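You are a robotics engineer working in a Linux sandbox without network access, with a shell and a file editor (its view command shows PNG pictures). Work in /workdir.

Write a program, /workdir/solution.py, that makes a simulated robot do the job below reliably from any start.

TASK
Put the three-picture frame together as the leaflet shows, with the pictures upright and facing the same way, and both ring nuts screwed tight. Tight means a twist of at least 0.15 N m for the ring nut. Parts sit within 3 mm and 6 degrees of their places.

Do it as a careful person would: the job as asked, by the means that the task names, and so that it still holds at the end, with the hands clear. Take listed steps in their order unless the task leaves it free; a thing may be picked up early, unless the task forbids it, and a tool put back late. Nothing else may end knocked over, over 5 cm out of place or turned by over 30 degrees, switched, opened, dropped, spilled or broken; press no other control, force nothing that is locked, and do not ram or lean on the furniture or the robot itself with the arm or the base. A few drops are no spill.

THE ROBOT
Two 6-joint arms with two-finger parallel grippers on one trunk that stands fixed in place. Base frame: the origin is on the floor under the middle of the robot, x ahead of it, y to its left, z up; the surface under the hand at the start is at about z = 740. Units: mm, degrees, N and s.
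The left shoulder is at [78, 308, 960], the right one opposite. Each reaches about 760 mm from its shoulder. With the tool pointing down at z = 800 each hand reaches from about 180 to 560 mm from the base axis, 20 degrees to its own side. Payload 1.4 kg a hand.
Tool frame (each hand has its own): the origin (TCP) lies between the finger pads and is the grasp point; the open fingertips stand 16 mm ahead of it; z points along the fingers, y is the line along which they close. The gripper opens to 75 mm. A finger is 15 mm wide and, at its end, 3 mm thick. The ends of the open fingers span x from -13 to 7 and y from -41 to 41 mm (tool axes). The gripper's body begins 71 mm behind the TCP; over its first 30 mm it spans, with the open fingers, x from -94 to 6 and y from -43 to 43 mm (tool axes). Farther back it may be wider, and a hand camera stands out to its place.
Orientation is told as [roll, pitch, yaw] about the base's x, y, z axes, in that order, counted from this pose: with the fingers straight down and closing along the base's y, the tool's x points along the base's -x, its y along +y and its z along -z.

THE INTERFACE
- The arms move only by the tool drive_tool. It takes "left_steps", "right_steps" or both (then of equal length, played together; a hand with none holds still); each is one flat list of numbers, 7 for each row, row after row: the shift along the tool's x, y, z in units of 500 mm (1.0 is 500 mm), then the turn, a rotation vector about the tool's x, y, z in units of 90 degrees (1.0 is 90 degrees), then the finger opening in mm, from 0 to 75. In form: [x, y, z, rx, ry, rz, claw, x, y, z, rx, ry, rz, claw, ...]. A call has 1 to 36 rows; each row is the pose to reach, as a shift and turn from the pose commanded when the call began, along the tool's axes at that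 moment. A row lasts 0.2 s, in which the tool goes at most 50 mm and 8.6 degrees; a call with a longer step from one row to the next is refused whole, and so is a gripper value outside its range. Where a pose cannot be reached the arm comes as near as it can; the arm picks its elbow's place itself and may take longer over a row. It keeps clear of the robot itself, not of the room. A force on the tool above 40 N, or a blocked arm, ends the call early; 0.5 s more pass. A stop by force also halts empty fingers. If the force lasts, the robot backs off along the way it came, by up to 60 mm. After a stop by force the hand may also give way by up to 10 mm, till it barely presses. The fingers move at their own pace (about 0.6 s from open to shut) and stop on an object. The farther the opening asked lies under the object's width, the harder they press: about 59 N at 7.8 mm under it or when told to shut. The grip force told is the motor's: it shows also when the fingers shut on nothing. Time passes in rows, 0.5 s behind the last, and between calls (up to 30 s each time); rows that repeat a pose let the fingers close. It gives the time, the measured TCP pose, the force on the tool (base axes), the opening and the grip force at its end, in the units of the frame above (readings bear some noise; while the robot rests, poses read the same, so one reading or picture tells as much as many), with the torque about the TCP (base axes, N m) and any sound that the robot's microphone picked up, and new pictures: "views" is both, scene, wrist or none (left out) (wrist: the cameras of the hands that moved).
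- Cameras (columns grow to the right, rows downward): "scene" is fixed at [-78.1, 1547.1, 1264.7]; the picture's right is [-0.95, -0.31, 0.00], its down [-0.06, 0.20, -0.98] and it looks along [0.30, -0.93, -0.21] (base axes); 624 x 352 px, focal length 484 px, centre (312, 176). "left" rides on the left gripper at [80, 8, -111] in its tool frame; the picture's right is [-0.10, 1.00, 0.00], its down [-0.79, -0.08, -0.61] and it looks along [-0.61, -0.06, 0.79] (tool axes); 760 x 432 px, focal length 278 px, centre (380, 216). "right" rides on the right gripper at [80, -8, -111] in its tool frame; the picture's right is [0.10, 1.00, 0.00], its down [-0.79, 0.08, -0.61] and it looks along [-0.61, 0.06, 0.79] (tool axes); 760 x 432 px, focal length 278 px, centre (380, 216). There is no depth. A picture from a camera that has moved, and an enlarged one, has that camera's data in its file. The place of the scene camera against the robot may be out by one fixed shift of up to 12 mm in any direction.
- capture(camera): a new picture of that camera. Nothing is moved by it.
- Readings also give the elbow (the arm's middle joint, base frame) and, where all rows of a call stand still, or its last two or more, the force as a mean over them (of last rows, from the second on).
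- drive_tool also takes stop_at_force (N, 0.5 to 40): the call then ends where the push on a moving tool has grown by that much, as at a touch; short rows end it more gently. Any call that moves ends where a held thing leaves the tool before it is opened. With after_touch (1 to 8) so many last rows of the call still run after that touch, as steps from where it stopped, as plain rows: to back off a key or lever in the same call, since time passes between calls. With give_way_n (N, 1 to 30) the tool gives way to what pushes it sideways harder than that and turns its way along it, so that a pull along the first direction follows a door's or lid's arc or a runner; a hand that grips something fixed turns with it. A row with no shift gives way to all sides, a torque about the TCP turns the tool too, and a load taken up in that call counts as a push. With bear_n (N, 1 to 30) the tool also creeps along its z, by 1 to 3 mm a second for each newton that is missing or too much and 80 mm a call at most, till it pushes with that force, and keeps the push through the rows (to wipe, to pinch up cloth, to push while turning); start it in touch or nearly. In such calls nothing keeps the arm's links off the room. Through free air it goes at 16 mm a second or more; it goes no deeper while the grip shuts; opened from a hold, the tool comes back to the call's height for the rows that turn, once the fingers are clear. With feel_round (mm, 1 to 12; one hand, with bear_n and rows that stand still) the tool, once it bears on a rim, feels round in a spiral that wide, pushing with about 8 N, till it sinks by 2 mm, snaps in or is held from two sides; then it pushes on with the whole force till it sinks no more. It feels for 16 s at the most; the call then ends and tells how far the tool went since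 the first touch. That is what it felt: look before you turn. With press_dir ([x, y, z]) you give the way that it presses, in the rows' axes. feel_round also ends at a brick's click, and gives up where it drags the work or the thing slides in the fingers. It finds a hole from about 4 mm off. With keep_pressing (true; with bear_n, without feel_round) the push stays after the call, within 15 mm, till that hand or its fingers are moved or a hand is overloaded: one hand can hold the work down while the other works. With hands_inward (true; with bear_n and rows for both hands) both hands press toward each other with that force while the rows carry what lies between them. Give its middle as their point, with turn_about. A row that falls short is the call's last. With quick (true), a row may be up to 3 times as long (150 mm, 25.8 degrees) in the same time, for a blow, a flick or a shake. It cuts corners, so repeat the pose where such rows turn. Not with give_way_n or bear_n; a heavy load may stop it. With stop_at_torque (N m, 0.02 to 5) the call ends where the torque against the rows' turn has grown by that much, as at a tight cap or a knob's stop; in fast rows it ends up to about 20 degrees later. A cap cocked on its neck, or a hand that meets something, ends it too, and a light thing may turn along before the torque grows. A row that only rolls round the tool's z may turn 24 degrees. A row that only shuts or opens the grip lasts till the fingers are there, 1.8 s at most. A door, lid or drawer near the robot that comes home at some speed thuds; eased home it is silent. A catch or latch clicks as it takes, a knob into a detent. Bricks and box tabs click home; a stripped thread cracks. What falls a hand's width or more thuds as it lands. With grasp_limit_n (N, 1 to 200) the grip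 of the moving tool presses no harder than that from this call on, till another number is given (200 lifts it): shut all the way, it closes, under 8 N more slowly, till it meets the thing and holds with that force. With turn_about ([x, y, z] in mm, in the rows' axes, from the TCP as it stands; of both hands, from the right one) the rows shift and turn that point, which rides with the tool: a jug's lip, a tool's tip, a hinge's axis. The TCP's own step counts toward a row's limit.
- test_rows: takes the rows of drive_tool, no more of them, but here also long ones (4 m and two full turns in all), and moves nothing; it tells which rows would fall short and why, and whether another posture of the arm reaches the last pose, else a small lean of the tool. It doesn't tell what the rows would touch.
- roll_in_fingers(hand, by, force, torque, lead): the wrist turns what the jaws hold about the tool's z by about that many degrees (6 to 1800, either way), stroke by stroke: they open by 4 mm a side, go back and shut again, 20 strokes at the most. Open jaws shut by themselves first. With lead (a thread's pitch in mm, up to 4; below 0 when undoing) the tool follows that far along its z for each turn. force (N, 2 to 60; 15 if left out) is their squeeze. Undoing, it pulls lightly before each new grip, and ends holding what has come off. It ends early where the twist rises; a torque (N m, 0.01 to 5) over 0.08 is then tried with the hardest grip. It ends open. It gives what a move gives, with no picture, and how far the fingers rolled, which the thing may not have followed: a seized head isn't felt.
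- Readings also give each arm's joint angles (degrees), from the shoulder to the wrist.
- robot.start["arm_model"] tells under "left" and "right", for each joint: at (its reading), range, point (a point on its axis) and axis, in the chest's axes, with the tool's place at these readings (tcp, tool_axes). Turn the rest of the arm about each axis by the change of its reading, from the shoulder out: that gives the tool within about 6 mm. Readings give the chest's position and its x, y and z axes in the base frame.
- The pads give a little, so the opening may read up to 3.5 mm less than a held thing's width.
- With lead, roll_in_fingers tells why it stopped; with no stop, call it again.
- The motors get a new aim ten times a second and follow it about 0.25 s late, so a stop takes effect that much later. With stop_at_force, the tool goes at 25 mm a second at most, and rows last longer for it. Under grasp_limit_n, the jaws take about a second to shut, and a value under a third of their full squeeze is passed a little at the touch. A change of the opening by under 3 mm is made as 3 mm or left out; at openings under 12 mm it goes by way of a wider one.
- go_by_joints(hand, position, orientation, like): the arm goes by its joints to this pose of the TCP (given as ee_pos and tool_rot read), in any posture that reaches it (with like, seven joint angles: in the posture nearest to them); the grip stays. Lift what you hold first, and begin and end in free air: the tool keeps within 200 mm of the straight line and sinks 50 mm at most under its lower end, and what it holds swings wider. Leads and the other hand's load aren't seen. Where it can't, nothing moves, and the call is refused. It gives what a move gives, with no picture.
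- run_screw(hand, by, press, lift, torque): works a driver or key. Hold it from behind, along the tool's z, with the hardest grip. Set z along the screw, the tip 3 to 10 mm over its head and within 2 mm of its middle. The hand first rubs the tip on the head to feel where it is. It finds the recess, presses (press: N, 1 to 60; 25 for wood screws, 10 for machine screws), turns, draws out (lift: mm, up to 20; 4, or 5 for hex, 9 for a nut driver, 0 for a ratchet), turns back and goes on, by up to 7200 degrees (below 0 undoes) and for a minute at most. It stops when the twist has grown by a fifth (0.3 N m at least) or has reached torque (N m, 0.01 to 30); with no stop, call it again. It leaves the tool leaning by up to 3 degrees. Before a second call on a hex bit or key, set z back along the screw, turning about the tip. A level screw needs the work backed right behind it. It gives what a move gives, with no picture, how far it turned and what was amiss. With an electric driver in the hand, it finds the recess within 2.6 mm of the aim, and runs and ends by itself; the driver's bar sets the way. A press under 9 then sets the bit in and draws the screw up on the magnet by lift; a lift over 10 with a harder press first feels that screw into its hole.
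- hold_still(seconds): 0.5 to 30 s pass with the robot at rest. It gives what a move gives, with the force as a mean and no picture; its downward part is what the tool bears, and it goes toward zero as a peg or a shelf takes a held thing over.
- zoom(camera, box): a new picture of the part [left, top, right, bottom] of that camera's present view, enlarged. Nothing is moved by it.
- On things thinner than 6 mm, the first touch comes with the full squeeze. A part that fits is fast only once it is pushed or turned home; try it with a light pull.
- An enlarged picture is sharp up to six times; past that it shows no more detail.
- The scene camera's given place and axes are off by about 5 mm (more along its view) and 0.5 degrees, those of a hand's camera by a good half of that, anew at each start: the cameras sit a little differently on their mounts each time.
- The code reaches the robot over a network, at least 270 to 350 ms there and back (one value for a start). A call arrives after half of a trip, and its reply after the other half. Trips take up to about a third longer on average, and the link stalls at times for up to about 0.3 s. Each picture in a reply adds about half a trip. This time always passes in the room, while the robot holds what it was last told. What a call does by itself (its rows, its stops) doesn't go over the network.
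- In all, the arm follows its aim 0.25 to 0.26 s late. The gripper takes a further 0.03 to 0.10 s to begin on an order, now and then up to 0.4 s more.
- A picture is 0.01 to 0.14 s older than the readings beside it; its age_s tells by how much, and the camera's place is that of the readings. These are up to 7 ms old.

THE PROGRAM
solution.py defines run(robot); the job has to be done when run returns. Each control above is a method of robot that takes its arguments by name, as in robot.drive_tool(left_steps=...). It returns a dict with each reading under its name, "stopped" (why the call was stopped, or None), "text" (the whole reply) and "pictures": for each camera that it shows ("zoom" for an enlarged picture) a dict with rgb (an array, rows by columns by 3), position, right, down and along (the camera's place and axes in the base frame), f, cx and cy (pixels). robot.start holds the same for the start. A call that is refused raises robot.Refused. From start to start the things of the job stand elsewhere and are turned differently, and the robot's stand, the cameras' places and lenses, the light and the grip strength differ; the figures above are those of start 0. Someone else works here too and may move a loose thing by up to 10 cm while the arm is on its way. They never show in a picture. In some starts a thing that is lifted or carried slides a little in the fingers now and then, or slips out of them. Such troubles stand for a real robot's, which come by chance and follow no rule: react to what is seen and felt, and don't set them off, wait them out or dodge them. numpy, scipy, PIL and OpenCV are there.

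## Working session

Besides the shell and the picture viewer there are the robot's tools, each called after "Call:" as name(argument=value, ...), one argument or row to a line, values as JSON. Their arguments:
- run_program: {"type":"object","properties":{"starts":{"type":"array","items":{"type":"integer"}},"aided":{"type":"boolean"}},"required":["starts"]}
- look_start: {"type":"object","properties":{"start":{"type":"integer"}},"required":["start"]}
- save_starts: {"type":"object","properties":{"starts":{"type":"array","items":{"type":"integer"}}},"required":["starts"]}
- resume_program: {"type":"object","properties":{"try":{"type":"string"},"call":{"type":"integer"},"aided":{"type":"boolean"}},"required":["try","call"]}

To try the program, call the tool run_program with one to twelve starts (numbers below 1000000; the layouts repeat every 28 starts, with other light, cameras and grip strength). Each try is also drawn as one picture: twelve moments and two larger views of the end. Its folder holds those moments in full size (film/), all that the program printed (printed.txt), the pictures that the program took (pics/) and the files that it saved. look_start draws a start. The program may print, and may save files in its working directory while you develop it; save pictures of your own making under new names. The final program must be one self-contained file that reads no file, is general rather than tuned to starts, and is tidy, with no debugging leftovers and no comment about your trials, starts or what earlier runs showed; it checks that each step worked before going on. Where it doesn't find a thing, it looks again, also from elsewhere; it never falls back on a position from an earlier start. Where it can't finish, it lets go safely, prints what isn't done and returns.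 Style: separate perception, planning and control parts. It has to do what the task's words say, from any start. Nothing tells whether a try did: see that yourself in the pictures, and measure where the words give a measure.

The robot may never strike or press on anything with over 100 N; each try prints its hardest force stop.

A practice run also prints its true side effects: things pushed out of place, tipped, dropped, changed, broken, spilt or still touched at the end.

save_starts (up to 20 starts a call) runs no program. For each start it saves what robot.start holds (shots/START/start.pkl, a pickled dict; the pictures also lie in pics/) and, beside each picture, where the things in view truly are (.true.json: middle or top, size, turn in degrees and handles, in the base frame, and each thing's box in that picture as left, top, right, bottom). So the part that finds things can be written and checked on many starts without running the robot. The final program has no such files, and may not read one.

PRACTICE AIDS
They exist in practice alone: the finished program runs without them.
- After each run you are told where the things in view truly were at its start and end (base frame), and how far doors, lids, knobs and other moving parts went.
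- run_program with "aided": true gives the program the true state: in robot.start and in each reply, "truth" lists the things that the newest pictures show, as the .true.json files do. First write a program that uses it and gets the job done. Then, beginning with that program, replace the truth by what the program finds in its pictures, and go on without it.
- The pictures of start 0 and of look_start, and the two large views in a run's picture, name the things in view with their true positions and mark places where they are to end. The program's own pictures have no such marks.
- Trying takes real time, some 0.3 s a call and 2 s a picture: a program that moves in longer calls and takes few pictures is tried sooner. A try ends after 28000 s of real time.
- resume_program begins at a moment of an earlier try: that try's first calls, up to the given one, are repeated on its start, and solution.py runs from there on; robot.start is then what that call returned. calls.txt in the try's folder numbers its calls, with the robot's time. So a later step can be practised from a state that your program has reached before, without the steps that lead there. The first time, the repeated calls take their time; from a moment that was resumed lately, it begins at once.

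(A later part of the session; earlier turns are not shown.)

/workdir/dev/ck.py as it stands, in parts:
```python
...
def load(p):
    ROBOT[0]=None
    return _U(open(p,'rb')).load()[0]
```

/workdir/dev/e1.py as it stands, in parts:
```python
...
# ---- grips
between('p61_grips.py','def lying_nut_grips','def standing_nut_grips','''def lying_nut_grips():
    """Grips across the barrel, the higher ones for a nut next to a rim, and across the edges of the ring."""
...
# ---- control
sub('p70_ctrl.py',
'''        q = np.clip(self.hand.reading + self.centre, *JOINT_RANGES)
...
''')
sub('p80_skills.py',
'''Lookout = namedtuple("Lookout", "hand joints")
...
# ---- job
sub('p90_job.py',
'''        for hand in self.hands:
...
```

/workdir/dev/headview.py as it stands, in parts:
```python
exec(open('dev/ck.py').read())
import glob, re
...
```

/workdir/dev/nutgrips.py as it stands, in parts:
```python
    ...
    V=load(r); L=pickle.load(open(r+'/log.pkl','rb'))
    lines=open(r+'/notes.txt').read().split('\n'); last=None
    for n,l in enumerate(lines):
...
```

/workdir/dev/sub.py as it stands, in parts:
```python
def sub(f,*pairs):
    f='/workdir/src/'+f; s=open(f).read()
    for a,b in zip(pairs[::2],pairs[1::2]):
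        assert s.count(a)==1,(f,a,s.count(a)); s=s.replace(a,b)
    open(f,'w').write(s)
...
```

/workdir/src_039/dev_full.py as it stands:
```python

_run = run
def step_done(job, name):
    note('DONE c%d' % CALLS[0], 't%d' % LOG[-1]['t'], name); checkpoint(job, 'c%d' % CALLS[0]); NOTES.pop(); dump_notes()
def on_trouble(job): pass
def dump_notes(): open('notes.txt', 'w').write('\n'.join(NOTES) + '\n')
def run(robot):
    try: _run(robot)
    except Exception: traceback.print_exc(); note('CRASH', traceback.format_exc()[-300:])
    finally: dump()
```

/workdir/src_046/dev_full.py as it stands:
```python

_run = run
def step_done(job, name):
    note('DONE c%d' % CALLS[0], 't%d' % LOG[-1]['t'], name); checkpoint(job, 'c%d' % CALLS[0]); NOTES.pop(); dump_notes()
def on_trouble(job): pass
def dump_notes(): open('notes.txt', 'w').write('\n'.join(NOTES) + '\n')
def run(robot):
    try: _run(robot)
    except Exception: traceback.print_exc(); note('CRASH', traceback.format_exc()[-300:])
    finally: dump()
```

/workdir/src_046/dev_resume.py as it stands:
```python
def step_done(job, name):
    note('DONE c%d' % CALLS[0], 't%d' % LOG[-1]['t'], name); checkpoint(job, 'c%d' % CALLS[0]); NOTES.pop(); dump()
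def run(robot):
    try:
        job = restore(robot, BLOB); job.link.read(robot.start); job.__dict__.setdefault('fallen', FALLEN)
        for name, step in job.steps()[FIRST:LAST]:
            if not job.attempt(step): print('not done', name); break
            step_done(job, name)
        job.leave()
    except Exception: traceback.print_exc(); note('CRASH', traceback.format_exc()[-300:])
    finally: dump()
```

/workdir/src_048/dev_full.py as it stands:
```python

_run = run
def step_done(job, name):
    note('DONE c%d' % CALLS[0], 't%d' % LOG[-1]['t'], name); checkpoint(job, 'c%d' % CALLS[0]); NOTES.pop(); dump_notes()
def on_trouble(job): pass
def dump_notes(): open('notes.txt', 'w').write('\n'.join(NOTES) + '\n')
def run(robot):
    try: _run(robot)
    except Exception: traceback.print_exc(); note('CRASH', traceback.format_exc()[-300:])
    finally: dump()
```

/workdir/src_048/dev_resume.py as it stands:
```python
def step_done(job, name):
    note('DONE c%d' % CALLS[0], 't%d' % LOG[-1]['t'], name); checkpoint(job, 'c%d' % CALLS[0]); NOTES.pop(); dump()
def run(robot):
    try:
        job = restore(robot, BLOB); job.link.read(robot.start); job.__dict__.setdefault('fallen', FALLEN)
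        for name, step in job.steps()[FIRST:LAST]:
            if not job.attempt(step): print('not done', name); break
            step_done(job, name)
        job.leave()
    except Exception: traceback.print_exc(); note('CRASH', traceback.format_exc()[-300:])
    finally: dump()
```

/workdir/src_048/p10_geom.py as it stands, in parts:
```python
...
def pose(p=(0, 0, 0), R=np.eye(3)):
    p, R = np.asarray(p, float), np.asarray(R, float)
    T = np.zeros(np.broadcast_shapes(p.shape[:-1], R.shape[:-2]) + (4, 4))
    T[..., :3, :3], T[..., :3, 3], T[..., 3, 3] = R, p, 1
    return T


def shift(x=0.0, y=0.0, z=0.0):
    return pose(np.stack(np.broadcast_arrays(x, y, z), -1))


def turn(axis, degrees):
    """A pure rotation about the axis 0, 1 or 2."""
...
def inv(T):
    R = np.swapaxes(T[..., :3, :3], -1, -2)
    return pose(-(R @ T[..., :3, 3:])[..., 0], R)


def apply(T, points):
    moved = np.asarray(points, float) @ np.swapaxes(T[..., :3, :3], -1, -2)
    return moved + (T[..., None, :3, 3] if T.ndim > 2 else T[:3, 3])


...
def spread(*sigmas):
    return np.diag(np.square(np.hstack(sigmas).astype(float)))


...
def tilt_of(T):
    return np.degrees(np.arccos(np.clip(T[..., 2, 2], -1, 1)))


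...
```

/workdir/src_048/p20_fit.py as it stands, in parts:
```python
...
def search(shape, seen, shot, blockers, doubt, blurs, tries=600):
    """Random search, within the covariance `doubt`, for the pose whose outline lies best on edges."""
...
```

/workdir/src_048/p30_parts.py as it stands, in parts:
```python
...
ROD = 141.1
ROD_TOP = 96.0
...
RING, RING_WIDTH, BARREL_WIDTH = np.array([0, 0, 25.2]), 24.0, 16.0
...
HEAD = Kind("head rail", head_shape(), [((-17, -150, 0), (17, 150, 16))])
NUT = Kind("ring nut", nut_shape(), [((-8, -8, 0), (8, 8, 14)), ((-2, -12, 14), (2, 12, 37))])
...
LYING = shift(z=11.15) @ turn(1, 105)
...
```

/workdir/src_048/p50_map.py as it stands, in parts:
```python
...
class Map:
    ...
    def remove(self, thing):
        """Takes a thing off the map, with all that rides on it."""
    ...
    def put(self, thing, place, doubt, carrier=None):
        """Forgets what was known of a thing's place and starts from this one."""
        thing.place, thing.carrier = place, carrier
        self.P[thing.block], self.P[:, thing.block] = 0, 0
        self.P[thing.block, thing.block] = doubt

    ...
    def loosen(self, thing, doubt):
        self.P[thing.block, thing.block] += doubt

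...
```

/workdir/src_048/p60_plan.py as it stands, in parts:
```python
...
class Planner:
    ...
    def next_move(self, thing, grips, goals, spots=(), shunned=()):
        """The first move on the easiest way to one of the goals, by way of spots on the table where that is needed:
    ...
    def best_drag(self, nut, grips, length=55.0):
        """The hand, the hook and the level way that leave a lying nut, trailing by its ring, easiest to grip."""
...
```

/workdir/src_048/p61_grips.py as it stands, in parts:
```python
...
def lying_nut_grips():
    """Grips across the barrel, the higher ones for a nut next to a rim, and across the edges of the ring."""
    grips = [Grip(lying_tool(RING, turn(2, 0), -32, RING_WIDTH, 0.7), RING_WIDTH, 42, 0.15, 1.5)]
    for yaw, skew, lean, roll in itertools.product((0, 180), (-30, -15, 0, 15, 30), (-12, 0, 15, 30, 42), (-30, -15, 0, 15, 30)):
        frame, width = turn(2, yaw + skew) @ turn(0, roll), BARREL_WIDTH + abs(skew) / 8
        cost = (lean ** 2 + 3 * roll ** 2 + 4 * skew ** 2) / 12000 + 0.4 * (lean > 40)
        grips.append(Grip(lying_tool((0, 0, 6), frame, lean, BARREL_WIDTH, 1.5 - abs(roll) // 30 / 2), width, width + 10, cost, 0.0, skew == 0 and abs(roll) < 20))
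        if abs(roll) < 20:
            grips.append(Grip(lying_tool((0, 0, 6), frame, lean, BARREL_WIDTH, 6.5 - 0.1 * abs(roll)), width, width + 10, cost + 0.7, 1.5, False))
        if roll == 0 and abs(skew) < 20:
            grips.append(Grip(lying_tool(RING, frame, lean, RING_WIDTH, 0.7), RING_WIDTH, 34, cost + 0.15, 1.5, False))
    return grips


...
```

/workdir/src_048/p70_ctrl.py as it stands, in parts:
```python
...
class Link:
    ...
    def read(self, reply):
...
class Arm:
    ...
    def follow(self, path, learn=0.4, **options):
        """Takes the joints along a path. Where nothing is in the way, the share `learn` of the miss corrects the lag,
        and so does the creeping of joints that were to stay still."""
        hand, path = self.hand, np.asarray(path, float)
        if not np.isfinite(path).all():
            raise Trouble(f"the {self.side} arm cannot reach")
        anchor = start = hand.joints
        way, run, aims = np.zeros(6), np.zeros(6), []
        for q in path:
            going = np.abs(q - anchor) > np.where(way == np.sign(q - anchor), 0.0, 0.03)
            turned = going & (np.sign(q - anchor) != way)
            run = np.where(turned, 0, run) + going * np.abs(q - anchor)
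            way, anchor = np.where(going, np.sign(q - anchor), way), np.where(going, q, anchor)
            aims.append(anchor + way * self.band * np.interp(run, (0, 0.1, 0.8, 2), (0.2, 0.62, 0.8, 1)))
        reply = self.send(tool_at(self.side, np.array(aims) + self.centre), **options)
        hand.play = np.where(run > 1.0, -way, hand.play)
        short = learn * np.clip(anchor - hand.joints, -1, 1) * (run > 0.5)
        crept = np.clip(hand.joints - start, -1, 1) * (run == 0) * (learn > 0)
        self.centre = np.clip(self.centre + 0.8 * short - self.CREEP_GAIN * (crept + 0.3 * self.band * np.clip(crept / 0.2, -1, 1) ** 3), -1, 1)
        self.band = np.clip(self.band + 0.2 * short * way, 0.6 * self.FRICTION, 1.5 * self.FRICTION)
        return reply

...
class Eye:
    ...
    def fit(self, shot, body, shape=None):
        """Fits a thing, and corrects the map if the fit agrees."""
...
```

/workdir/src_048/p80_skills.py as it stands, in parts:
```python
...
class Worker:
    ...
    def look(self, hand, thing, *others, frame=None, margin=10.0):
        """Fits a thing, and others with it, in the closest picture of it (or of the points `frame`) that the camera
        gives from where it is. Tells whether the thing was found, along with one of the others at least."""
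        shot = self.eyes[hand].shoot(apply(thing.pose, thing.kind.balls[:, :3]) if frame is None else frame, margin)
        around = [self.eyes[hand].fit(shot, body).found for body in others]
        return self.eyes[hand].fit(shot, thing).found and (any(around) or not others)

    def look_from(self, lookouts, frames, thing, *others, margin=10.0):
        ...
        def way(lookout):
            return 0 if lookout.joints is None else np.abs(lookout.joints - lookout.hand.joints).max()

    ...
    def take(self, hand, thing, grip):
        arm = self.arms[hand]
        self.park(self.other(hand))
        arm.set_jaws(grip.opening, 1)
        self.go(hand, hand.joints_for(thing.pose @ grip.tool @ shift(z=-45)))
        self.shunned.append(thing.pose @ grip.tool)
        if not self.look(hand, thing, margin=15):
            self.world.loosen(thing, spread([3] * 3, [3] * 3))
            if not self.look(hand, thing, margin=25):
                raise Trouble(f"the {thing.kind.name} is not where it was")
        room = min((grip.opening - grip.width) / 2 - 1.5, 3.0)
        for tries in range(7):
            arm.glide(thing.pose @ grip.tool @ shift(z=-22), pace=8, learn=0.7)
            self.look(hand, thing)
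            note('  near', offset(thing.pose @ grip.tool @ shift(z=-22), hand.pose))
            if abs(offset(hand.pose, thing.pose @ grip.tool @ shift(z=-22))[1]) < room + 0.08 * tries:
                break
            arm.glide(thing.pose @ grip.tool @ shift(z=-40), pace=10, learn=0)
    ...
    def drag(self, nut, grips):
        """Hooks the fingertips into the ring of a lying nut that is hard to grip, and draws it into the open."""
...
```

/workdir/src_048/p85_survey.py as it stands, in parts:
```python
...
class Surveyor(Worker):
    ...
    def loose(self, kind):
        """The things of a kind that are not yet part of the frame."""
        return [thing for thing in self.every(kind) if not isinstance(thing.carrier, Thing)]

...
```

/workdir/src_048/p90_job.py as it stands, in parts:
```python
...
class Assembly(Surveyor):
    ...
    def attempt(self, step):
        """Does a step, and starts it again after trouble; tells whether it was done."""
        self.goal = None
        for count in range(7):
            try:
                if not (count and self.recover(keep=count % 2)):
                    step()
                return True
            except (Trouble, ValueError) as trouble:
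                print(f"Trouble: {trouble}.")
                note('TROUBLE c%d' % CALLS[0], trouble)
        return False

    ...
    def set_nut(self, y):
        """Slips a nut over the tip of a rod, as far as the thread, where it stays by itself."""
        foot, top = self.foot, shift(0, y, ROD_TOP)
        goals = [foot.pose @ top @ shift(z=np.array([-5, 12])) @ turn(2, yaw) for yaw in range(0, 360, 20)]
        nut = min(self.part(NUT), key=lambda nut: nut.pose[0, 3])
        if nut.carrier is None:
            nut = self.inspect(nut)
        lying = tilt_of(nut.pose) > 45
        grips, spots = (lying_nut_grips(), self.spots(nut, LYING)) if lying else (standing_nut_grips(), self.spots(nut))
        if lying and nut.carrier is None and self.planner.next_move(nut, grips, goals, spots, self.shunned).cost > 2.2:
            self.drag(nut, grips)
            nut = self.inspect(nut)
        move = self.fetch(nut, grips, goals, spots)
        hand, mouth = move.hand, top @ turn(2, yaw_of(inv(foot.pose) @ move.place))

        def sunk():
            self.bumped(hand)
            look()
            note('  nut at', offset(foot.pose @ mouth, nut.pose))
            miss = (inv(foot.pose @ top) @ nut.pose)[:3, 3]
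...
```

```bash
cd /workdir && awk '{print $(NF>0?19:1)}' /tmp/ng.txt | sort | uniq -c; python3 - <<'E'
import sys
sys.path.insert(0,'dev')
from sub import *
sub('p61_grips.py', " + 0.4 * (lean > 40)\n", " + 0.9 * (abs(roll) > 20)\n",
 "itertools.product((0, 180), (-30, -15, 0, 15, 30), (-12,", "itertools.product((0, 180), (-15, 0, 15), (-12,",
 "if roll == 0 and abs(skew) < 20:", "if roll == 0:")
sub('p80_skills.py',
 '''gives from where it is. Tells whether the thing was found, along with one of the others at least."""''',
 '''gives from where it is. Returns the share of its outline that is there; nought unless it was found, along
        with one of the others at least."""''',
 '''        return self.eyes[hand].fit(shot, thing).found and (any(around) or not others)
''', '''        fit = self.eyes[hand].fit(shot, thing)
        return fit.support * (fit.found and (any(around) or not others))
''',
 '''        if not self.look(hand, thing, margin=15):
            self.world.loosen(thing, spread([3] * 3, [3] * 3))
            if not self.look(hand, thing, margin=25):
''', '''        least = 0.68 if thing.kind is HEAD else 0.5     # half of a rail's outline fits any long edge
        if self.look(hand, thing, margin=15) < least:
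            self.world.loosen(thing, spread([3] * 3, [3] * 3))
            if self.look(hand, thing, margin=25) < least:
''')
sub('p90_job.py', '''        if lying and nut.carrier is None and self.planner.next_move(nut, grips, goals, spots, self.shunned).cost > 2.2:
            self.drag(nut, grips)
''', '''        for bearable in (2.2, 2.4, 2.8):
            if not lying or nut.carrier or self.planner.next_move(nut, grips, goals, spots, self.shunned).cost < bearable:
                break
            self.drag(nut, grips)
''', "for count in range(7):", "for count in range(10):")
E
./mk.sh src/dev_truth.py src/dev_full.py; cat dev/ck.py; cat > dev/nutplan.py <<'E'
exec(open('dev/ck.py').read())
import glob,re,sys
from multiprocessing import Pool
def one(r):
    c=re.search(r'DONE (c\d+) t\d+ the head rail',open(r+'/notes.txt').read())
    if not c: return r+' none'
    j=load(r+'/'+c.group(1)+'.pkl'); out=r[5:]
    for nut,y in zip(sorted(j.loose(NUT),key=lambda n:n.pose[0,3]),(-ROD,ROD)):
        if tilt_of(nut.pose)<45: out+=' | standing'; continue
        goals=[j.foot.pose@shift(0,y,ROD_TOP)@shift(z=np.array([-5,12]))@turn(2,yaw) for yaw in range(0,360,20)]
        grips,spots=lying_nut_grips(),j.spots(nut,LYING); out+=' | %.0f,%.0f'%tuple(nut.pose[:2,3])
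        for b in (2.2,2.4,2.8,99):
            m=j.planner.next_move(nut,grips,goals,spots,[])
            T=nut.pose@m.grip.tool
            out+=' %.2f(l%.0f r%.0f w%.0f z%.0f)'%(m.cost,180-tilt_of(T),np.degrees(np.arcsin(T[2,1])),m.grip.width,m.grip.sink)
            if m.cost<b: break
            try: hand,hook,way=j.planner.best_drag(nut,grips)
            except Trouble: out+=' NODRAG'; break
            rest=pose(apply(LYING,RING)*(-1,-1,0))@LYING; ground=nut.pose@inv(rest)
            j.world.put(nut,pose(ground[:3,3]+0.9*way)@turn(2,np.degrees(np.arctan2(way[1],way[0])))@rest,spread([1]*3,[1]*3)); out+=' drag%.0f'%np.degrees(np.arctan2(way[1],way[0]))
        j.world.remove(nut)
    return out
with Pool(8) as p:
    for o in p.map(one,sorted(sum([glob.glob(a) for a in sys.argv[1:]],[]))): print(o)
E
nproc; time python3 dev/nutplan.py 'runs/04[678]_*'
```

```text
     70 16.00
     16 17.88
      1 19.75
     51 24.00
import sys; _a=sys.argv; sys.argv=['x']
exec(open('/workdir/solution.py').read())
sys.argv=_a
def load(p):
    ROBOT[0]=None
    return _U(open(p,'rb')).load()[0]
2
046_start103 | 454,409 1.38(l0 r0 w16 z0) | 488,362 1.56(l0 r0 w18 z0)
046_start85 | 540,98 1.06(l21 r-15 w16 z0) | 608,197 1.53(l27 r13 w18 z0)
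046_start87 | 539,250 1.62(l17 r-0 w16 z2) | 545,308 1.17(l31 r0 w16 z0)
046_start88 | 580,207 1.20(l34 r-15 w16 z0) | 604,134 1.12(l43 r-0 w16 z0)
046_start90 | 569,282 1.18(l15 r15 w18 z0) | 597,365 1.06(l15 r-15 w16 z0)
046_start96 | 610,200 1.35(l44 r15 w16 z0) | 618,47 1.71(l44 r-15 w18 z0)
046_start98 | 502,337 0.99(l0 r-0 w16 z0) | 620,215 1.33(l33 r15 w18 z0)
046_start99 | 525,286 1.01(l1 r1 w16 z0) | 552,318 2.08(l12 r5 w16 z2)
047_start100 | 538,139 1.19(l32 r-1 w16 z0) | 634,212 1.29(l44 r15 w18 z0)
047_start101 | 553,282 1.02(l15 r-0 w16 z0) | 587,350 1.09(l16 r-16 w16 z0)
047_start102 | 557,182 1.08(l31 r0 w16 z0) | 560,289 1.12(l21 r15 w16 z0)
047_start84 | 538,71 1.24(l35 r-14 w18 z0) | 596,156 1.15(l33 r15 w16 z0)
runs/047_start86 none
047_start89 | 557,253 1.01(l15 r0 w16 z0) | 574,298 1.29(l46 r-9 w18 z0)
047_start92 | 536,161 1.15(l23 r-14 w16 z0) | 637,306 1.23(l44 r16 w18 z0)
runs/047_start93 none
047_start94 | 560,356 1.06(l16 r1 w16 z0) | 564,197 1.00(l19 r-15 w16 z0)
047_start97 | 521,239 1.07(l15 r15 w16 z0) | 535,175 1.31(l14 r1 w24 z2)
048_start100 | 538,140 1.19(l32 r-1 w16 z0) | 634,214 1.30(l44 r15 w18 z0)
048_start112 | 537,71 1.24(l34 r-15 w18 z0) | 594,157 1.15(l33 r15 w16 z0)
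048_start113 | 540,99 1.06(l21 r-15 w16 z0) | 608,198 1.49(l30 r-11 w16 z0)
048_start115 | 537,252 1.64(l17 r-1 w16 z2) | 543,310 1.16(l31 r0 w16 z0)
048_start117 | 557,255 1.00(l17 r1 w16 z0) | 574,300 1.31(l47 r-9 w18 z0)
048_start119 | standing | 684,87 inf(l32 r-10 w24 z2) drag-150 1.28(l44 r-15 w18 z0)
048_start124 | 611,199 1.32(l44 r15 w16 z0) | 619,47 1.64(l44 r-15 w18 z0)
048_start86 | 493,145 1.02(l14 r-0 w16 z0) | 507,243 1.21(l15 r0 w16 z0)
048_start93 | 553,310 1.13(l15 r-15 w16 z0) | 571,115 1.15(l15 r-15 w16 z0)
048_start94 | 558,357 1.06(l16 r1 w16 z0) | 563,199 1.00(l19 r-15 w16 z0)
real	0m42.234s
user	1m22.480s
sys	0m0.240s
```

```bash
cd /workdir && ./blob.sh runs/048_start93/c605.pkl; echo 'FIRST, LAST = 11, 12' >> src/dev_blob.py; python3 - <<'E'
import sys
sys.path.insert(0,'dev')
from sub import *
sub('p70_ctrl.py', "np.clip(crept / 0.2, -1, 1) ** 3), -1, 1)", "np.clip(crept / 0.2, -1, 1) ** 3), -1.8, 1.8)")
E
./mk.sh src/dev_truth.py src/dev_blob.py src/dev_resume.py
```

```text
(no output)
```

Call:
resume_program(
  try="048_start93",
  call=605,
  aided=true,
)

```text
start 93: the program ran to its end; ended at 1341 s after 69 calls; force stops 0; side effects: none; picture: runs/049_start93/film.png
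truly, at the start (base frame, mm): grooved post middle [322.0, 388.0, 788.0], turned -93.0 degrees; grooved post middle [317.0, 298.0, 788.0], turned -93.0 degrees; grooved post middle [392.0, 384.0, 788.0], turned -93.0 degrees; grooved post middle [387.0, 294.0, 788.0], turned -93.0 degrees; small flower picture middle [387.0, -388.0, 780.0], turned -86.0 degrees; small elephant picture middle [288.0, -396.0, 780.0], turned -86.0 degrees; small fish picture middle [487.0, -380.0, 780.0], turned -86.0 degrees; head rail middle [380.0, -290.0, 753.0], turned 4.0 degrees; ring nut middle [551.0, 328.0, 751.0], turned 168.0 degrees; ring nut middle [576.0, 135.0, 746.0], turned 167.0 degrees; foot rail middle [415.0, -30.0, 815.0], turned -90.0 degrees; frame holder middle [415.0, -30.0, 753.0], turned -90.0 degrees; frame post tray middle [419.0, 332.0, 748.0], turned -93.0 degrees; small picture tray middle [385.0, -352.0, 749.0], turned -86.0 degrees
truly, at the end (base frame, mm): grooved post middle [415.0, -152.0, 810.0], turned 90.0 degrees; grooved post middle [415.0, 91.0, 810.0], turned 90.0 degrees; grooved post middle [416.0, -71.0, 810.0], turned 90.0 degrees; grooved post middle [416.0, 10.0, 810.0], turned -90.0 degrees; small flower picture middle [416.0, 50.0, 812.0], turned -90.0 degrees; small elephant picture middle [416.0, -30.0, 812.0], turned -90.0 degrees; small fish picture middle [415.0, -111.0, 812.0], turned -90.0 degrees; head rail middle [415.0, -30.0, 856.0], turned 90.0 degrees; ring nut middle [415.0, -171.0, 883.0], turned 117.0 degrees; ring nut middle [416.0, 111.0, 887.0], turned 8.0 degrees; small picture tray middle [385.0, -352.0, 749.0], turned -86.0 degrees; frame post tray middle [419.0, 332.0, 748.0], turned -93.0 degrees
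```

```bash
cd /workdir && W=170 ./nt 049_start93 | cut -c1-150 | head -70
```

```text
== 049_start93
D v5 l ring nut score 0.88  sup [0.85 0.85 0.85] 46 at 574,124 tilt 1 dz -5 true 11
move ring nut 1.29 left lean 79 17.88 [444.97 333.67 756.18] False
  near [-0.64 5.23 0.27 -0.66 -0.36 0.51]
  near [-0.73 1.20 -1.36 0.03 -0.24 -0.19]
take ring nut left miss [-0.41 0.64 1.34 -0.07 -0.09 0.27] width 14.40
put down 5 [-2.40 -2.86 0.04]
move ring nut 1.00 left lean 105 16.00 [444.97 333.67 756.18] False
  near [0.13 1.79 1.46 0.03 0.55 0.13]
take ring nut left miss [-0.06 -1.11 -1.16 0.19 0.54 0.03] width 15.60
put down 5 [1.57 -0.30 0.76]
move ring nut 0.32 left lean 73 24.00 [417.76 108.92 867.92] True
  near [0.47 1.00 -1.79 -0.03 -0.18 0.19]
take ring nut left miss [-0.96 0.60 -0.85 -0.26 -0.51 -0.03] width 23.00
  view [0.15 -0.99 -0.08] [207.83 165.97 -109.90] q [6.23 14.63 122.46 8.01 26.69 -47.04]
  level [0.36 0.09 0.35] [-0.24 -0.73 -0.45 1.54 0.40 -0.69]
  aim 0 [-2.52 1.43] h 8.2 [0.35 0.00 0.32]
  aim 1 [1.45 -0.51] h 6.3 [0.67 -0.06 0.17]
  aim 2 [1.18 -0.60] h 6.9 [1.15 -0.19 0.27]
  aim 3 [1.74 0.38] h 8.7 [2.04 -0.26 0.20]
  aim 4 [0.40 0.09] h 6.5 [1.82 -0.53 0.30]
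  PECK c667 [-0.09 0.18 -4.37]
  nut at [0.14 -0.04 -4.64 0.22 -0.29 0.40]
SETTLED ring nut True [0.01 0.03 0.35 -0.00 0.94 -3.32] ([416.0, 111.0, 887.0], 8.0, 0)
DONE c672 t1330 putting on the left ring nut
```

```bash
cd /workdir && ./mk.sh src/dev_truth.py src/dev_full.py && rm -rf src_048 && cp -r src src_050
```

```text
(no output)
```

Call:
run_program(
  starts=[114,116,118,120,121,122,123,125,126,127],
  aided=true,
)

```text
start 114: the program ran to its end; ended at 1726 s after 850 calls; force stops 0; side effects: none; picture: runs/050_start114/film.png
truly, at the start (base frame, mm): grooved post middle [302.0, 237.0, 788.0], turned -92.0 degrees; grooved post middle [298.0, 147.0, 788.0], turned -92.0 degrees; grooved post middle [372.0, 234.0, 788.0], turned -92.0 degrees; grooved post middle [368.0, 144.0, 788.0], turned -92.0 degrees; small flower picture middle [406.0, -494.0, 780.0], turned -84.0 degrees; small elephant picture middle [306.0, -504.0, 780.0], turned -84.0 degrees; small fish picture middle [505.0, -484.0, 780.0], turned -84.0 degrees; head rail middle [396.0, -397.0, 753.0], turned 6.0 degrees; ring nut middle [492.0, 162.0, 751.0], turned -165.0 degrees; ring nut middle [527.0, 235.0, 751.0], turned 62.0 degrees; foot rail middle [415.0, -130.0, 815.0], turned -90.0 degrees; frame holder middle [415.0, -130.0, 753.0], turned -90.0 degrees; small picture tray middle [402.0, -459.0, 749.0], turned -84.0 degrees; frame post tray middle [400.0, 183.0, 748.0], turned -92.0 degrees
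truly, at the end (base frame, mm): grooved post middle [415.0, -8.0, 810.0], turned -90.0 degrees; grooved post middle [415.0, -170.0, 810.0], turned -90.0 degrees; grooved post middle [415.0, -89.0, 810.0], turned 90.0 degrees; grooved post middle [415.0, -251.0, 810.0], turned 90.0 degrees; small flower picture middle [416.0, -49.0, 812.0], turned -90.0 degrees; small elephant picture middle [415.0, -129.0, 812.0], turned -90.0 degrees; small fish picture middle [415.0, -210.0, 812.0], turned -90.0 degrees; head rail middle [415.0, -129.0, 856.0], turned 90.0 degrees; ring nut middle [415.0, -271.0, 882.0], turned 47.0 degrees; ring nut middle [415.0, 11.0, 882.0], turned -52.0 degrees; small picture tray middle [402.0, -459.0, 749.0], turned -84.0 degrees; frame post tray middle [399.0, 183.0, 748.0], turned -92.0 degrees; foot rail middle [415.0, -130.0, 815.0], turned -90.0 degrees; frame holder middle [415.0, -130.0, 753.0], turned -90.0 degrees
The frame is put together.

start 116: the program ran to its end; ended at 1856 s after 937 calls; force stops 0; side effects: none; picture: runs/050_start116/film.png
truly, at the start (base frame, mm): grooved post middle [377.0, 236.0, 788.0], turned -94.0 degrees; grooved post middle [371.0, 146.0, 788.0], turned -94.0 degrees; grooved post middle [447.0, 231.0, 788.0], turned -94.0 degrees; grooved post middle [441.0, 141.0, 788.0], turned -94.0 degrees; small flower picture middle [471.0, -499.0, 780.0], turned -94.0 degrees; small elephant picture middle [371.0, -492.0, 780.0], turned -94.0 degrees; small fish picture middle [571.0, -506.0, 780.0], turned -94.0 degrees; head rail middle [478.0, -401.0, 753.0], turned -4.0 degrees; ring nut middle [589.0, 130.0, 751.0], turned -65.0 degrees; ring nut middle [572.0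, 195.0, 751.0], turned -30.0 degrees; small picture tray middle [473.0, -463.0, 749.0], turned -94.0 degrees; frame post tray middle [473.0, 179.0, 748.0], turned -94.0 degrees
truly, at the end (base frame, mm): grooved post middle [515.0, -8.0, 810.0], turned -90.0 degrees; grooved post middle [515.0, -251.0, 810.0], turned -90.0 degrees; grooved post middle [515.0, -89.0, 810.0], turned -90.0 degrees; grooved post middle [515.0, -170.0, 810.0], turned -90.0 degrees; small flower picture middle [515.0, -49.0, 812.0], turned -90.0 degrees; small elephant picture middle [515.0, -130.0, 812.0], turned -90.0 degrees; small fish picture middle [514.0, -210.0, 812.0], turned -90.0 degrees; head rail middle [515.0, -130.0, 856.0], turned 90.0 degrees; ring nut middle [516.0, 11.0, 882.0], turned 10.0 degrees; ring nut middle [514.0, -271.0, 882.0], turned -52.0 degrees; small picture tray middle [473.0, -463.0, 749.0], turned -94.0 degrees; frame post tray middle [473.0, 179.0, 748.0], turned -94.0 degrees
The frame is put together.

start 118: the program ran to its end; ended at 1822 s after 893 calls; force stops 0; side effects: none; picture: runs/050_start118/film.png
truly, at the start (base frame, mm): grooved post middle [370.0, 390.0, 788.0], turned -90.0 degrees; grooved post middle [370.0, 300.0, 788.0], turned -90.0 degrees; grooved post middle [440.0, 390.0, 788.0], turned -90.0 degrees; grooved post middle [440.0, 300.0, 788.0], turned -90.0 degrees; small flower picture middle [526.0, -349.0, 780.0], turned -90.0 degrees; small elephant picture middle [426.0, -349.0, 780.0], turned -90.0 degrees; small fish picture middle [626.0, -349.0, 780.0], turned -90.0 degrees; head rail middle [526.0, -251.0, 753.0], turned 0.0 degrees; ring nut middle [561.0, 299.0,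 751.0], turned 177.0 degrees; ring nut middle [592.0, 347.0, 751.0], turned 8.0 degrees; frame post tray middle [470.0, 340.0, 748.0], turned -90.0 degrees; small picture tray middle [526.0, -313.0, 749.0], turned -90.0 degrees
truly, at the end (base frame, mm): grooved post middle [515.0, 60.0, 810.0], turned -90.0 degrees; grooved post middle [515.0, 141.0, 810.0], turned -90.0 degrees; grooved post middle [515.0, -21.0, 810.0], turned 90.0 degrees; grooved post middle [515.0, -102.0, 810.0], turned 90.0 degrees; small flower picture middle [516.0, 100.0, 812.0], turned -90.0 degrees; small elephant picture middle [516.0, 20.0, 812.0], turned -90.0 degrees; small fish picture middle [515.0, -61.0, 812.0], turned -90.0 degrees; head rail middle [515.0, 20.0, 856.0], turned 90.0 degrees; ring nut middle [515.0, -121.0, 882.0], turned 117.0 degrees; ring nut middle [516.0, 161.0, 882.0], turned -37.0 degrees; frame post tray middle [470.0, 340.0, 748.0], turned -90.0 degrees; small picture tray middle [526.0, -313.0, 749.0], turned -90.0 degrees
The frame is put together.

start 120: the program ran to its end; ended at 1751 s after 880 calls; force stops 0; side effects: none; picture: runs/050_start120/film.png
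truly, at the start (base frame, mm): grooved post middle [324.0, 297.0, 788.0], turned -92.0 degrees; grooved post middle [320.0, 207.0, 788.0], turned -92.0 degrees; grooved post middle [394.0, 294.0, 788.0], turned -92.0 degrees; grooved post middle [390.0, 204.0, 788.0], turned -92.0 degrees; small flower picture middle [420.0, -431.0, 780.0], turned -92.0 degrees; small elephant picture middle [320.0, -427.0, 780.0], turned -92.0 degrees; small fish picture middle [520.0, -435.0, 780.0], turned -92.0 degrees; head rail middle [424.0, -333.0, 753.0], turned -2.0 degrees; ring nut middle [518.0, 157.0, 751.0], turned -115.0 degrees; ring nut middle [651.0, 279.0, 746.0], turned 24.0 degrees; foot rail middle [465.0, -80.0, 815.0], turned -90.0 degrees; frame holder middle [465.0, -80.0, 753.0], turned -90.0 degrees; small picture tray middle [422.0, -395.0, 749.0], turned -92.0 degrees; frame post tray middle [422.0, 243.0, 748.0], turned -92.0 degrees
truly, at the end (base frame, mm): grooved post middle [466.0, 42.0, 810.0], turned 90.0 degrees; grooved post middle [465.0, -120.0, 810.0], turned 90.0 degrees; grooved post middle [465.0, -39.0, 810.0], turned 90.0 degrees; grooved post middle [465.0, -201.0, 810.0], turned -90.0 degrees; small flower picture middle [466.0, 1.0, 812.0], turned -90.0 degrees; small elephant picture middle [465.0, -79.0, 812.0], turned -90.0 degrees; small fish picture middle [465.0, -160.0, 812.0], turned -90.0 degrees; head rail middle [465.0, -79.0, 856.0], turned 90.0 degrees; ring nut middle [465.0, -220.0, 882.0], turned -42.0 degrees; ring nut middle [465.0, 62.0, 882.0], turned 21.0 degrees; small picture tray middle [422.0, -395.0, 749.0], turned -92.0 degrees; frame post tray middle [421.0, 243.0, 748.0], turned -92.0 degrees
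The frame is put together.

start 121: the program ran to its end; ended at 1899 s after 950 calls; force stops 0; side effects: none; picture: runs/050_start121/film.png
truly, at the start (base frame, mm): grooved post middle [322.0, 388.0, 788.0], turned -93.0 degrees; grooved post middle [317.0, 298.0, 788.0], turned -93.0 degrees; grooved post middle [392.0, 384.0, 788.0], turned -93.0 degrees; grooved post middle [387.0, 294.0, 788.0], turned -93.0 degrees; small flower picture middle [387.0, -388.0, 780.0], turned -86.0 degrees; small elephant picture middle [288.0, -396.0, 780.0], turned -86.0 degrees; small fish picture middle [487.0, -380.0, 780.0], turned -86.0 degrees; head rail middle [380.0, -290.0, 753.0], turned 4.0 degrees; ring nut middle [551.0, 328.0, 751.0], turned 168.0 degrees; ring nut middle [576.0, 135.0, 746.0], turned 167.0 degrees; small picture tray middle [385.0, -352.0, 749.0], turned -86.0 degrees; foot rail middle [415.0, -30.0, 815.0], turned -90.0 degrees; frame holder middle [415.0, -30.0, 753.0], turned -90.0 degrees; frame post tray middle [419.0, 332.0, 748.0], turned -93.0 degrees
truly, at the end (base frame, mm): grooved post middle [414.0, -151.0, 810.0], turned 90.0 degrees; grooved post middle [416.0, 92.0, 810.0], turned 90.0 degrees; grooved post middle [415.0, -70.0, 810.0], turned 90.0 degrees; grooved post middle [415.0, 11.0, 810.0], turned -91.0 degrees; small flower picture middle [416.0, 51.0, 812.0], turned -90.0 degrees; small elephant picture middle [415.0, -30.0, 812.0], turned -90.0 degrees; small fish picture middle [414.0, -110.0, 812.0], turned -90.0 degrees; head rail middle [415.0, -29.0, 856.0], turned 90.0 degrees; ring nut middle [414.0, -171.0, 882.0], turned 86.0 degrees; ring nut middle [416.0, 111.0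, 882.0], turned -71.0 degrees; small picture tray middle [385.0, -352.0, 749.0], turned -86.0 degrees; frame post tray middle [420.0, 332.0, 748.0], turned -93.0 degrees
Trouble: no way was found to take the ring nut.
The frame is put together.

start 122: the program ran to its end; ended at 1868 s after 916 calls; force stops 0; side effects: none; picture: runs/050_start122/film.png
truly, at the start (base frame, mm): grooved post middle [351.0, 401.0, 788.0], turned -89.0 degrees; grooved post middle [352.0, 311.0, 788.0], turned -89.0 degrees; grooved post middle [421.0, 402.0, 788.0], turned -89.0 degrees; grooved post middle [422.0, 312.0, 788.0], turned -89.0 degrees; small flower picture middle [438.0, -348.0, 780.0], turned -87.0 degrees; small elephant picture middle [338.0, -352.0, 780.0], turned -87.0 degrees; small fish picture middle [538.0, -343.0, 780.0], turned -87.0 degrees; head rail middle [434.0, -250.0, 753.0], turned 3.0 degrees; ring nut middle [562.0, 218.0, 746.0], turned -179.0 degrees; ring nut middle [539.0, 367.0, 751.0], turned -123.0 degrees; foot rail middle [465.0, 20.0, 815.0], turned -90.0 degrees; frame holder middle [465.0, 20.0, 753.0], turned -90.0 degrees; small picture tray middle [437.0, -312.0, 749.0], turned -87.0 degrees; frame post tray middle [452.0, 353.0, 748.0], turned -89.0 degrees
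truly, at the end (base frame, mm): grooved post middle [465.0, -102.0, 810.0], turned 90.0 degrees; grooved post middle [466.0, 141.0, 810.0], turned 90.0 degrees; grooved post middle [465.0, -21.0, 810.0], turned -90.0 degrees; grooved post middle [465.0, 60.0, 810.0], turned -90.0 degrees; small flower picture middle [465.0, 100.0, 812.0], turned -90.0 degrees; small elephant picture middle [465.0, 19.0, 812.0], turned -90.0 degrees; small fish picture middle [465.0, -62.0, 812.0], turned -90.0 degrees; head rail middle [465.0, 20.0, 856.0], turned 90.0 degrees; ring nut middle [465.0, 161.0, 882.0], turned 59.0 degrees; ring nut middle [465.0, -121.0, 882.0], turned -55.0 degrees; frame post tray middle [452.0, 353.0, 748.0], turned -89.0 degrees; small picture tray middle [437.0, -312.0, 749.0], turned -87.0 degrees
Trouble: the left arm was stopped: stopped in row 8 (left hand): the held thing left the tool; the commanded pose is now the measured one.
The frame is put together.

start 123: the program ran to its end; ended at 1925 s after 1040 calls; force stops 0; side effects: none; picture: runs/050_start123/film.png
truly, at the start (base frame, mm): grooved post middle [404.0, 319.0, 788.0], turned -89.0 degrees; grooved post middle [406.0, 229.0, 788.0], turned -89.0 degrees; grooved post middle [474.0, 321.0, 788.0], turned -89.0 degrees; grooved post middle [476.0, 231.0, 788.0], turned -89.0 degrees; small flower picture middle [479.0, -392.0, 780.0], turned -84.0 degrees; small elephant picture middle [380.0, -401.0, 780.0], turned -84.0 degrees; small fish picture middle [579.0, -382.0, 780.0], turned -84.0 degrees; head rail middle [470.0, -294.0, 753.0], turned 6.0 degrees; ring nut middle [653.0, 322.0, 752.0], turned 19.0 degrees; ring nut middle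 [576.0, 233.0, 763.0], turned -89.0 degrees; small picture tray middle [476.0, -356.0, 749.0], turned -84.0 degrees; frame post tray middle [505.0, 271.0, 748.0], turned -89.0 degrees
truly, at the end (base frame, mm): grooved post middle [515.0, 91.0, 810.0], turned -90.0 degrees; grooved post middle [515.0, -152.0, 810.0], turned 90.0 degrees; grooved post middle [515.0, 10.0, 810.0], turned -90.0 degrees; grooved post middle [515.0, -71.0, 810.0], turned -91.0 degrees; small flower picture middle [516.0, 50.0, 812.0], turned -90.0 degrees; small elephant picture middle [516.0, -31.0, 812.0], turned -90.0 degrees; small fish picture middle [515.0, -111.0, 812.0], turned -90.0 degrees; head rail middle [515.0, -30.0, 856.0], turned 90.0 degrees; ring nut middle [516.0, 111.0, 882.0], turned 49.0 degrees; ring nut middle [515.0, -171.0, 882.0], turned 106.0 degrees; small picture tray middle [476.0, -356.0, 749.0], turned -84.0 degrees; frame post tray middle [505.0, 271.0, 748.0], turned -89.0 degrees
Trouble: the left arm was stopped: stopped in row 4 (left hand): the held thing left the tool; the commanded pose is now the measured one.
The frame is put together.

start 125: the program ran to its end; ended at 1840 s after 891 calls; force stops 0; side effects: none; picture: runs/050_start125/film.png
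truly, at the start (base frame, mm): grooved post middle [349.0, 263.0, 788.0], turned -88.0 degrees; grooved post middle [352.0, 173.0, 788.0], turned -88.0 degrees; grooved post middle [419.0, 265.0, 788.0], turned -88.0 degrees; grooved post middle [422.0, 175.0, 788.0], turned -88.0 degrees; small flower picture middle [429.0, -426.0, 780.0], turned -90.0 degrees; small elephant picture middle [329.0, -426.0, 780.0], turned -90.0 degrees; small fish picture middle [529.0, -426.0, 780.0], turned -90.0 degrees; head rail middle [429.0, -328.0, 753.0], turned 0.0 degrees; ring nut middle [527.0, 153.0, 751.0], turned -43.0 degrees; ring nut middle [537.0, 216.0, 751.0], turned 41.0 degrees; foot rail middle [465.0, -80.0, 815.0], turned -90.0 degrees; frame holder middle [465.0, -80.0, 753.0], turned -90.0 degrees; frame post tray middle [451.0, 216.0, 748.0], turned -88.0 degrees; small picture tray middle [429.0, -390.0, 749.0], turned -90.0 degrees
truly, at the end (base frame, mm): grooved post middle [465.0, 42.0, 810.0], turned -90.0 degrees; grooved post middle [465.0, -120.0, 810.0], turned 90.0 degrees; grooved post middle [465.0, -39.0, 810.0], turned -90.0 degrees; grooved post middle [465.0, -201.0, 810.0], turned 90.0 degrees; small flower picture middle [465.0, 1.0, 812.0], turned -90.0 degrees; small elephant picture middle [465.0, -80.0, 812.0], turned -90.0 degrees; small fish picture middle [465.0, -160.0, 812.0], turned -90.0 degrees; head rail middle [465.0, -79.0, 856.0], turned 90.0 degrees; ring nut middle [466.0, 62.0, 882.0], turned 30.0 degrees; ring nut middle [465.0, -220.0, 882.0], turned -46.0 degrees; small picture tray middle [429.0, -390.0, 749.0], turned -90.0 degrees; frame post tray middle [451.0, 216.0, 748.0], turned -88.0 degrees
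The frame is put together.

start 126: the program ran to its end; ended at 1766 s after 919 calls; force stops 0; side effects: none; picture: runs/050_start126/film.png
truly, at the start (base frame, mm): grooved post middle [346.0, 419.0, 788.0], turned -94.0 degrees; grooved post middle [339.0, 329.0, 788.0], turned -94.0 degrees; grooved post middle [416.0, 413.0, 788.0], turned -94.0 degrees; grooved post middle [409.0, 324.0, 788.0], turned -94.0 degrees; small flower picture middle [448.0, -342.0, 780.0], turned -86.0 degrees; small elephant picture middle [348.0, -350.0, 780.0], turned -86.0 degrees; small fish picture middle [548.0, -334.0, 780.0], turned -86.0 degrees; head rail middle [440.0, -244.0, 753.0], turned 4.0 degrees; ring nut middle [514.0, 356.0, 751.0], turned 161.0 degrees; ring nut middle [633.0, 201.0, 746.0], turned 7.0 degrees; foot rail middle [465.0, 20.0, 815.0], turned -90.0 degrees; frame holder middle [465.0, 20.0, 753.0], turned -90.0 degrees; small picture tray middle [445.0, -306.0, 749.0], turned -86.0 degrees; frame post tray middle [442.0, 361.0, 748.0], turned -94.0 degrees
truly, at the end (base frame, mm): grooved post middle [465.0, 60.0, 810.0], turned -90.0 degrees; grooved post middle [465.0, 141.0, 810.0], turned 90.0 degrees; grooved post middle [465.0, -21.0, 810.0], turned -90.0 degrees; grooved post middle [465.0, -102.0, 810.0], turned 90.0 degrees; small flower picture middle [465.0, 100.0, 812.0], turned -90.0 degrees; small elephant picture middle [465.0, 19.0, 812.0], turned -90.0 degrees; small fish picture middle [465.0, -62.0, 812.0], turned -90.0 degrees; head rail middle [465.0, 20.0, 856.0], turned 90.0 degrees; ring nut middle [465.0, -121.0, 882.0], turned 105.0 degrees; ring nut middle [465.0, 161.0,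 882.0], turned 13.0 degrees; frame post tray middle [442.0, 361.0, 748.0], turned -94.0 degrees; small picture tray middle [445.0, -306.0, 749.0], turned -86.0 degrees
The frame is put together.

start 127: the program ran to its end; ended at 1370 s after 728 calls; force stops 0; side effects: tf nut1 is still touched; picture: runs/050_start127/film.png
truly, at the start (base frame, mm): grooved post middle [308.0, 389.0, 788.0], turned -92.0 degrees; grooved post middle [305.0, 299.0, 788.0], turned -92.0 degrees; grooved post middle [377.0, 387.0, 788.0], turned -92.0 degrees; grooved post middle [375.0, 297.0, 788.0], turned -92.0 degrees; small flower picture middle [405.0, -356.0, 780.0], turned -83.0 degrees; small elephant picture middle [305.0, -369.0, 780.0], turned -83.0 degrees; small fish picture middle [504.0, -344.0, 780.0], turned -83.0 degrees; head rail middle [392.0, -259.0, 753.0], turned 7.0 degrees; ring nut middle [556.0, 331.0, 752.0], turned 172.0 degrees; ring nut middle [522.0, 264.0, 751.0], turned -16.0 degrees; frame post tray middle [406.0, 336.0, 748.0], turned -92.0 degrees; foot rail middle [415.0, 20.0, 815.0], turned -90.0 degrees; frame holder middle [415.0, 20.0, 753.0], turned -90.0 degrees; small picture tray middle [400.0, -321.0, 749.0], turned -83.0 degrees
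truly, at the end (base frame, mm): grooved post middle [415.0, 60.0, 810.0], turned -90.0 degrees; grooved post middle [415.0, 141.0, 810.0], turned 90.0 degrees; grooved post middle [415.0, -102.0, 810.0], turned 90.0 degrees; grooved post middle [415.0, -21.0, 810.0], turned -90.0 degrees; small flower picture middle [415.0, 100.0, 812.0], turned -90.0 degrees; small elephant picture middle [415.0, 19.0, 812.0], turned -90.0 degrees; small fish picture middle [415.0, -62.0, 812.0], turned -90.0 degrees; head rail middle [415.0, 20.0, 856.0], turned 90.0 degrees; ring nut middle [503.0, 329.0, 776.0], turned 28.0 degrees; ring nut middle [415.0, -121.0, 883.0], turned -174.0 degrees; frame post tray middle [406.0, 336.0, 748.0], turned -92.0 degrees; small picture tray middle [400.0, -321.0, 749.0], turned -83.0 degrees; foot rail middle [415.0, 20.0, 815.0], turned -90.0 degrees; frame holder middle [415.0, 20.0, 753.0], turned -90.0 degrees; picture frame leaflet middle [729.0, 22.0, 873.0], turned -88.0 degrees
Trouble: the ring nut is not seen where it should be.
Trouble: the ring nut is not seen where it should be.
Trouble: the left arm cannot reach.
Trouble: the ring nut is not seen where it should be.
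Trouble: the left arm cannot reach.
Trouble: the ring nut is not seen where it should be.
Trouble: the left arm cannot reach.
Trouble: the left arm cannot reach.
Trouble: the left arm cannot reach.
Trouble: the left arm cannot reach.
Trouble: the left arm cannot reach.
Trouble: the left arm cannot reach.
Not done: putting on the left ring nut; tightening the left ring nut; tightening the right ring nut.
```

```bash
cd /workdir && tail -n +1 runs/050_start127/notes.txt | awk '/DONE.*running down/{f=1} f' | cut -c1-170 | head -90
```

```text
DONE c665 t1266 running down the right ring nut
  v764 l foot rail z1.0 sup 0.93 18  [0.43 0.30 0.36 -0.00 -0.12 0.15] sd [1.50 1.20 1.60 0.20 0.30 0.20] 0.2s
  v765 l head rail z1.0 sup 0.80 11  [0.16 1.19 0.05 -0.07 0.08 0.06] sd [0.50 0.90 1.10 0.20 0.30 0.20] 0.0s
  v766 l tray z1.0 sup 0.99 22  [-0.71 -0.04 -0.34 -0.17 -0.05 0.09] sd [1.50 1.30 1.00 0.30 0.30 0.40] 0.1s
  v767 l leaflet z1.0 sup 1.00 4 LOST [-0.01 -0.71 0.58 0.01 0.30 0.24] sd [2.50 2.10 1.80 0.70 0.80 0.80] 0.0s
D v768 l ring nut score 0.79  sup [0.84 0.84 0.80] 48 at 553,328 tilt 24 dz 1 true 4
move ring nut 1.96 left lean 105 16.00 [426.06 344.12 756.14] False
  v769 l ring nut z4.2 sup 0.90 56  [0.28 0.30 0.42 -1.13 -4.03 -7.23] sd [2.50 1.20 1.40 0.70 1.70 5.00] 0.2s
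  v770 l ring nut z4.6 sup 0.91 62  [-0.83 0.06 -0.85 -0.12 -0.11 -0.17] sd [1.40 0.80 0.80 0.40 0.60 1.60] 0.2s
  near [-1.92 0.49 1.80 -0.44 -0.27 -0.04]
take ring nut left miss [-1.47 -1.85 0.59 -0.03 -0.29 0.10] width 15.30
  v771 l ring nut z4.2 sup 0.92 32  [1.32 0.08 -0.10 1.15 -3.57 -4.91] sd [2.10 1.50 2.70 5.00 8.00 5.00] 0.2s
  v772 l ring nut z4.1 sup 0.90 33  [0.21 0.07 0.15 -0.06 -0.16 -0.90] sd [0.90 0.30 0.70 0.90 0.70 1.50] 0.0s
put down 5 [2.14 0.12 0.61]
  v773 l ring nut z4.8 sup 0.93 63  [-0.56 0.99 -0.28 -0.79 0.09 0.39] sd [1.70 1.60 1.60 2.40 2.30 2.60] 0.2s
move ring nut 1.40 left lean 105 16.00 [516.03 341.70 756.12] False
  v774 l ring nut z4.1 sup 0.91 54  [-0.11 -1.66 -0.08 0.09 0.07 -0.34] sd [0.90 0.60 0.80 0.40 0.60 1.10] 0.2s
  v775 l ring nut z4.6 sup 0.93 62  [-0.53 0.49 -0.54 0.03 0.18 -0.01] sd [0.90 0.50 0.70 0.40 0.50 1.00] 0.0s
  near [-0.19 0.27 -0.83 0.25 -0.22 0.01]
take ring nut left miss [0.14 1.09 1.53 -0.33 -0.06 0.04] width 15.60
  v776 l ring nut z4.1 sup 0.92 29  [0.18 0.09 0.02 0.95 0.08 1.88] sd [2.10 1.30 2.30 5.00 8.00 5.00] 0.2s
  v777 l ring nut z4.2 sup 0.92 29  [0.01 -0.03 -0.00 -0.24 -0.01 0.55] sd [0.80 0.30 0.80 1.10 0.70 1.70] 0.0s
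put down 5 [0.70 -0.01 1.08]
  v778 l ring nut z4.8 sup 0.92 58  [0.85 -2.82 0.04 -3.06 -2.17 10.16] sd [1.70 1.60 1.70 2.40 2.30 2.70] 0.2s
move ring nut 0.76 left lean 73 24.00 [415.56 164.29 867.86] True
  v779 l ring nut z3.8 sup 0.91 70  [1.04 -0.24 0.95 -0.31 0.21 -0.19] sd [1.40 1.00 1.20 0.50 0.60 1.10] 0.2s
  v780 l ring nut z4.0 sup 0.85 72  [0.09 0.26 -0.27 -0.16 -1.04 0.64] sd [0.90 0.50 0.50 0.40 0.50 1.10] 0.0s
  near [0.05 -1.14 0.64 -0.19 0.01 0.22]
take ring nut left miss [-0.50 1.26 -3.93 0.04 0.26 0.46] width 2.70
  v781 l ring nut z3.5 sup 0.09 32 LOST [0.54 -0.32 1.07 -0.60 -0.82 -0.40] sd [2.80 4.20 2.80 8.00 5.00 5.00] 0.1s
  v782 l ring nut z2.3 sup 0.27 17 LOST [2.25 -6.94 7.82 -3.83 -3.89 -0.61] sd [2.80 7.00 5.50 11.30 5.10 5.10] 0.1s
TROUBLE c710 the ring nut is not seen where it should be
  v783 l ring nut z3.5 sup 0.10 18 LOST [0.09 4.23 11.37 13.05 -0.73 -0.17] sd [2.80 7.00 5.50 11.30 5.10 5.10] 0.2s
  v784 l ring nut z2.3 sup 0.06 20 LOST [0.64 1.01 4.62 3.69 -0.98 -0.60] sd [2.90 8.90 7.20 13.90 5.20 5.20] 0.1s
TROUBLE c713 the ring nut is not seen where it should be
TROUBLE c714 the left arm cannot reach
  v785 l ring nut z3.5 sup 0.10 36 LOST [-1.46 -8.84 0.96 -13.55 1.43 2.53] sd [2.90 8.90 7.20 13.90 5.20 5.20] 0.2s
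  v786 l ring nut z2.3 sup 0.76 15 LOST [6.11 -34.77 14.67 -47.23 -15.11 -19.49] sd [3.00 10.50 8.60 16.00 5.30 5.30] 0.1s
TROUBLE c717 the ring nut is not seen where it should be
TROUBLE c718 the left arm cannot reach
  v787 l ring nut z3.5 sup 0.67 18 LOST [6.40 -32.87 14.66 -43.53 -18.29 -22.82] sd [3.00 10.50 8.60 16.00 5.30 5.30] 0.2s
  v788 l ring nut z2.3 sup 0.82 15 LOST [5.89 -36.64 14.64 -51.08 -17.55 -18.00] sd [3.10 11.90 9.80 17.90 5.40 5.40] 0.1s
TROUBLE c721 the ring nut is not seen where it should be
TROUBLE c722 the left arm cannot reach
  v789 l ring nut z3.5 sup 0.11 34 LOST [-2.72 -7.46 1.31 -3.85 4.62 0.51] sd [3.10 11.90 9.80 17.90 5.40 5.40] 0.2s
  v790 l ring nut z2.3 sup 0.76 18  [6.25 -32.77 15.43 -55.36 -12.89 -19.42] sd [3.10 13.10 10.90 19.60 5.50 5.50] 0.1s
TROUBLE c725 the left arm cannot reach
TROUBLE c726 the left arm cannot reach
  v791 l ring nut z3.5 sup 0.66 16  [0.12 0.23 -3.48 7.80 6.38 -5.47] sd [0.40 1.40 1.60 5.50 3.00 4.50] 0.1s
TROUBLE c728 the left arm cannot reach
```

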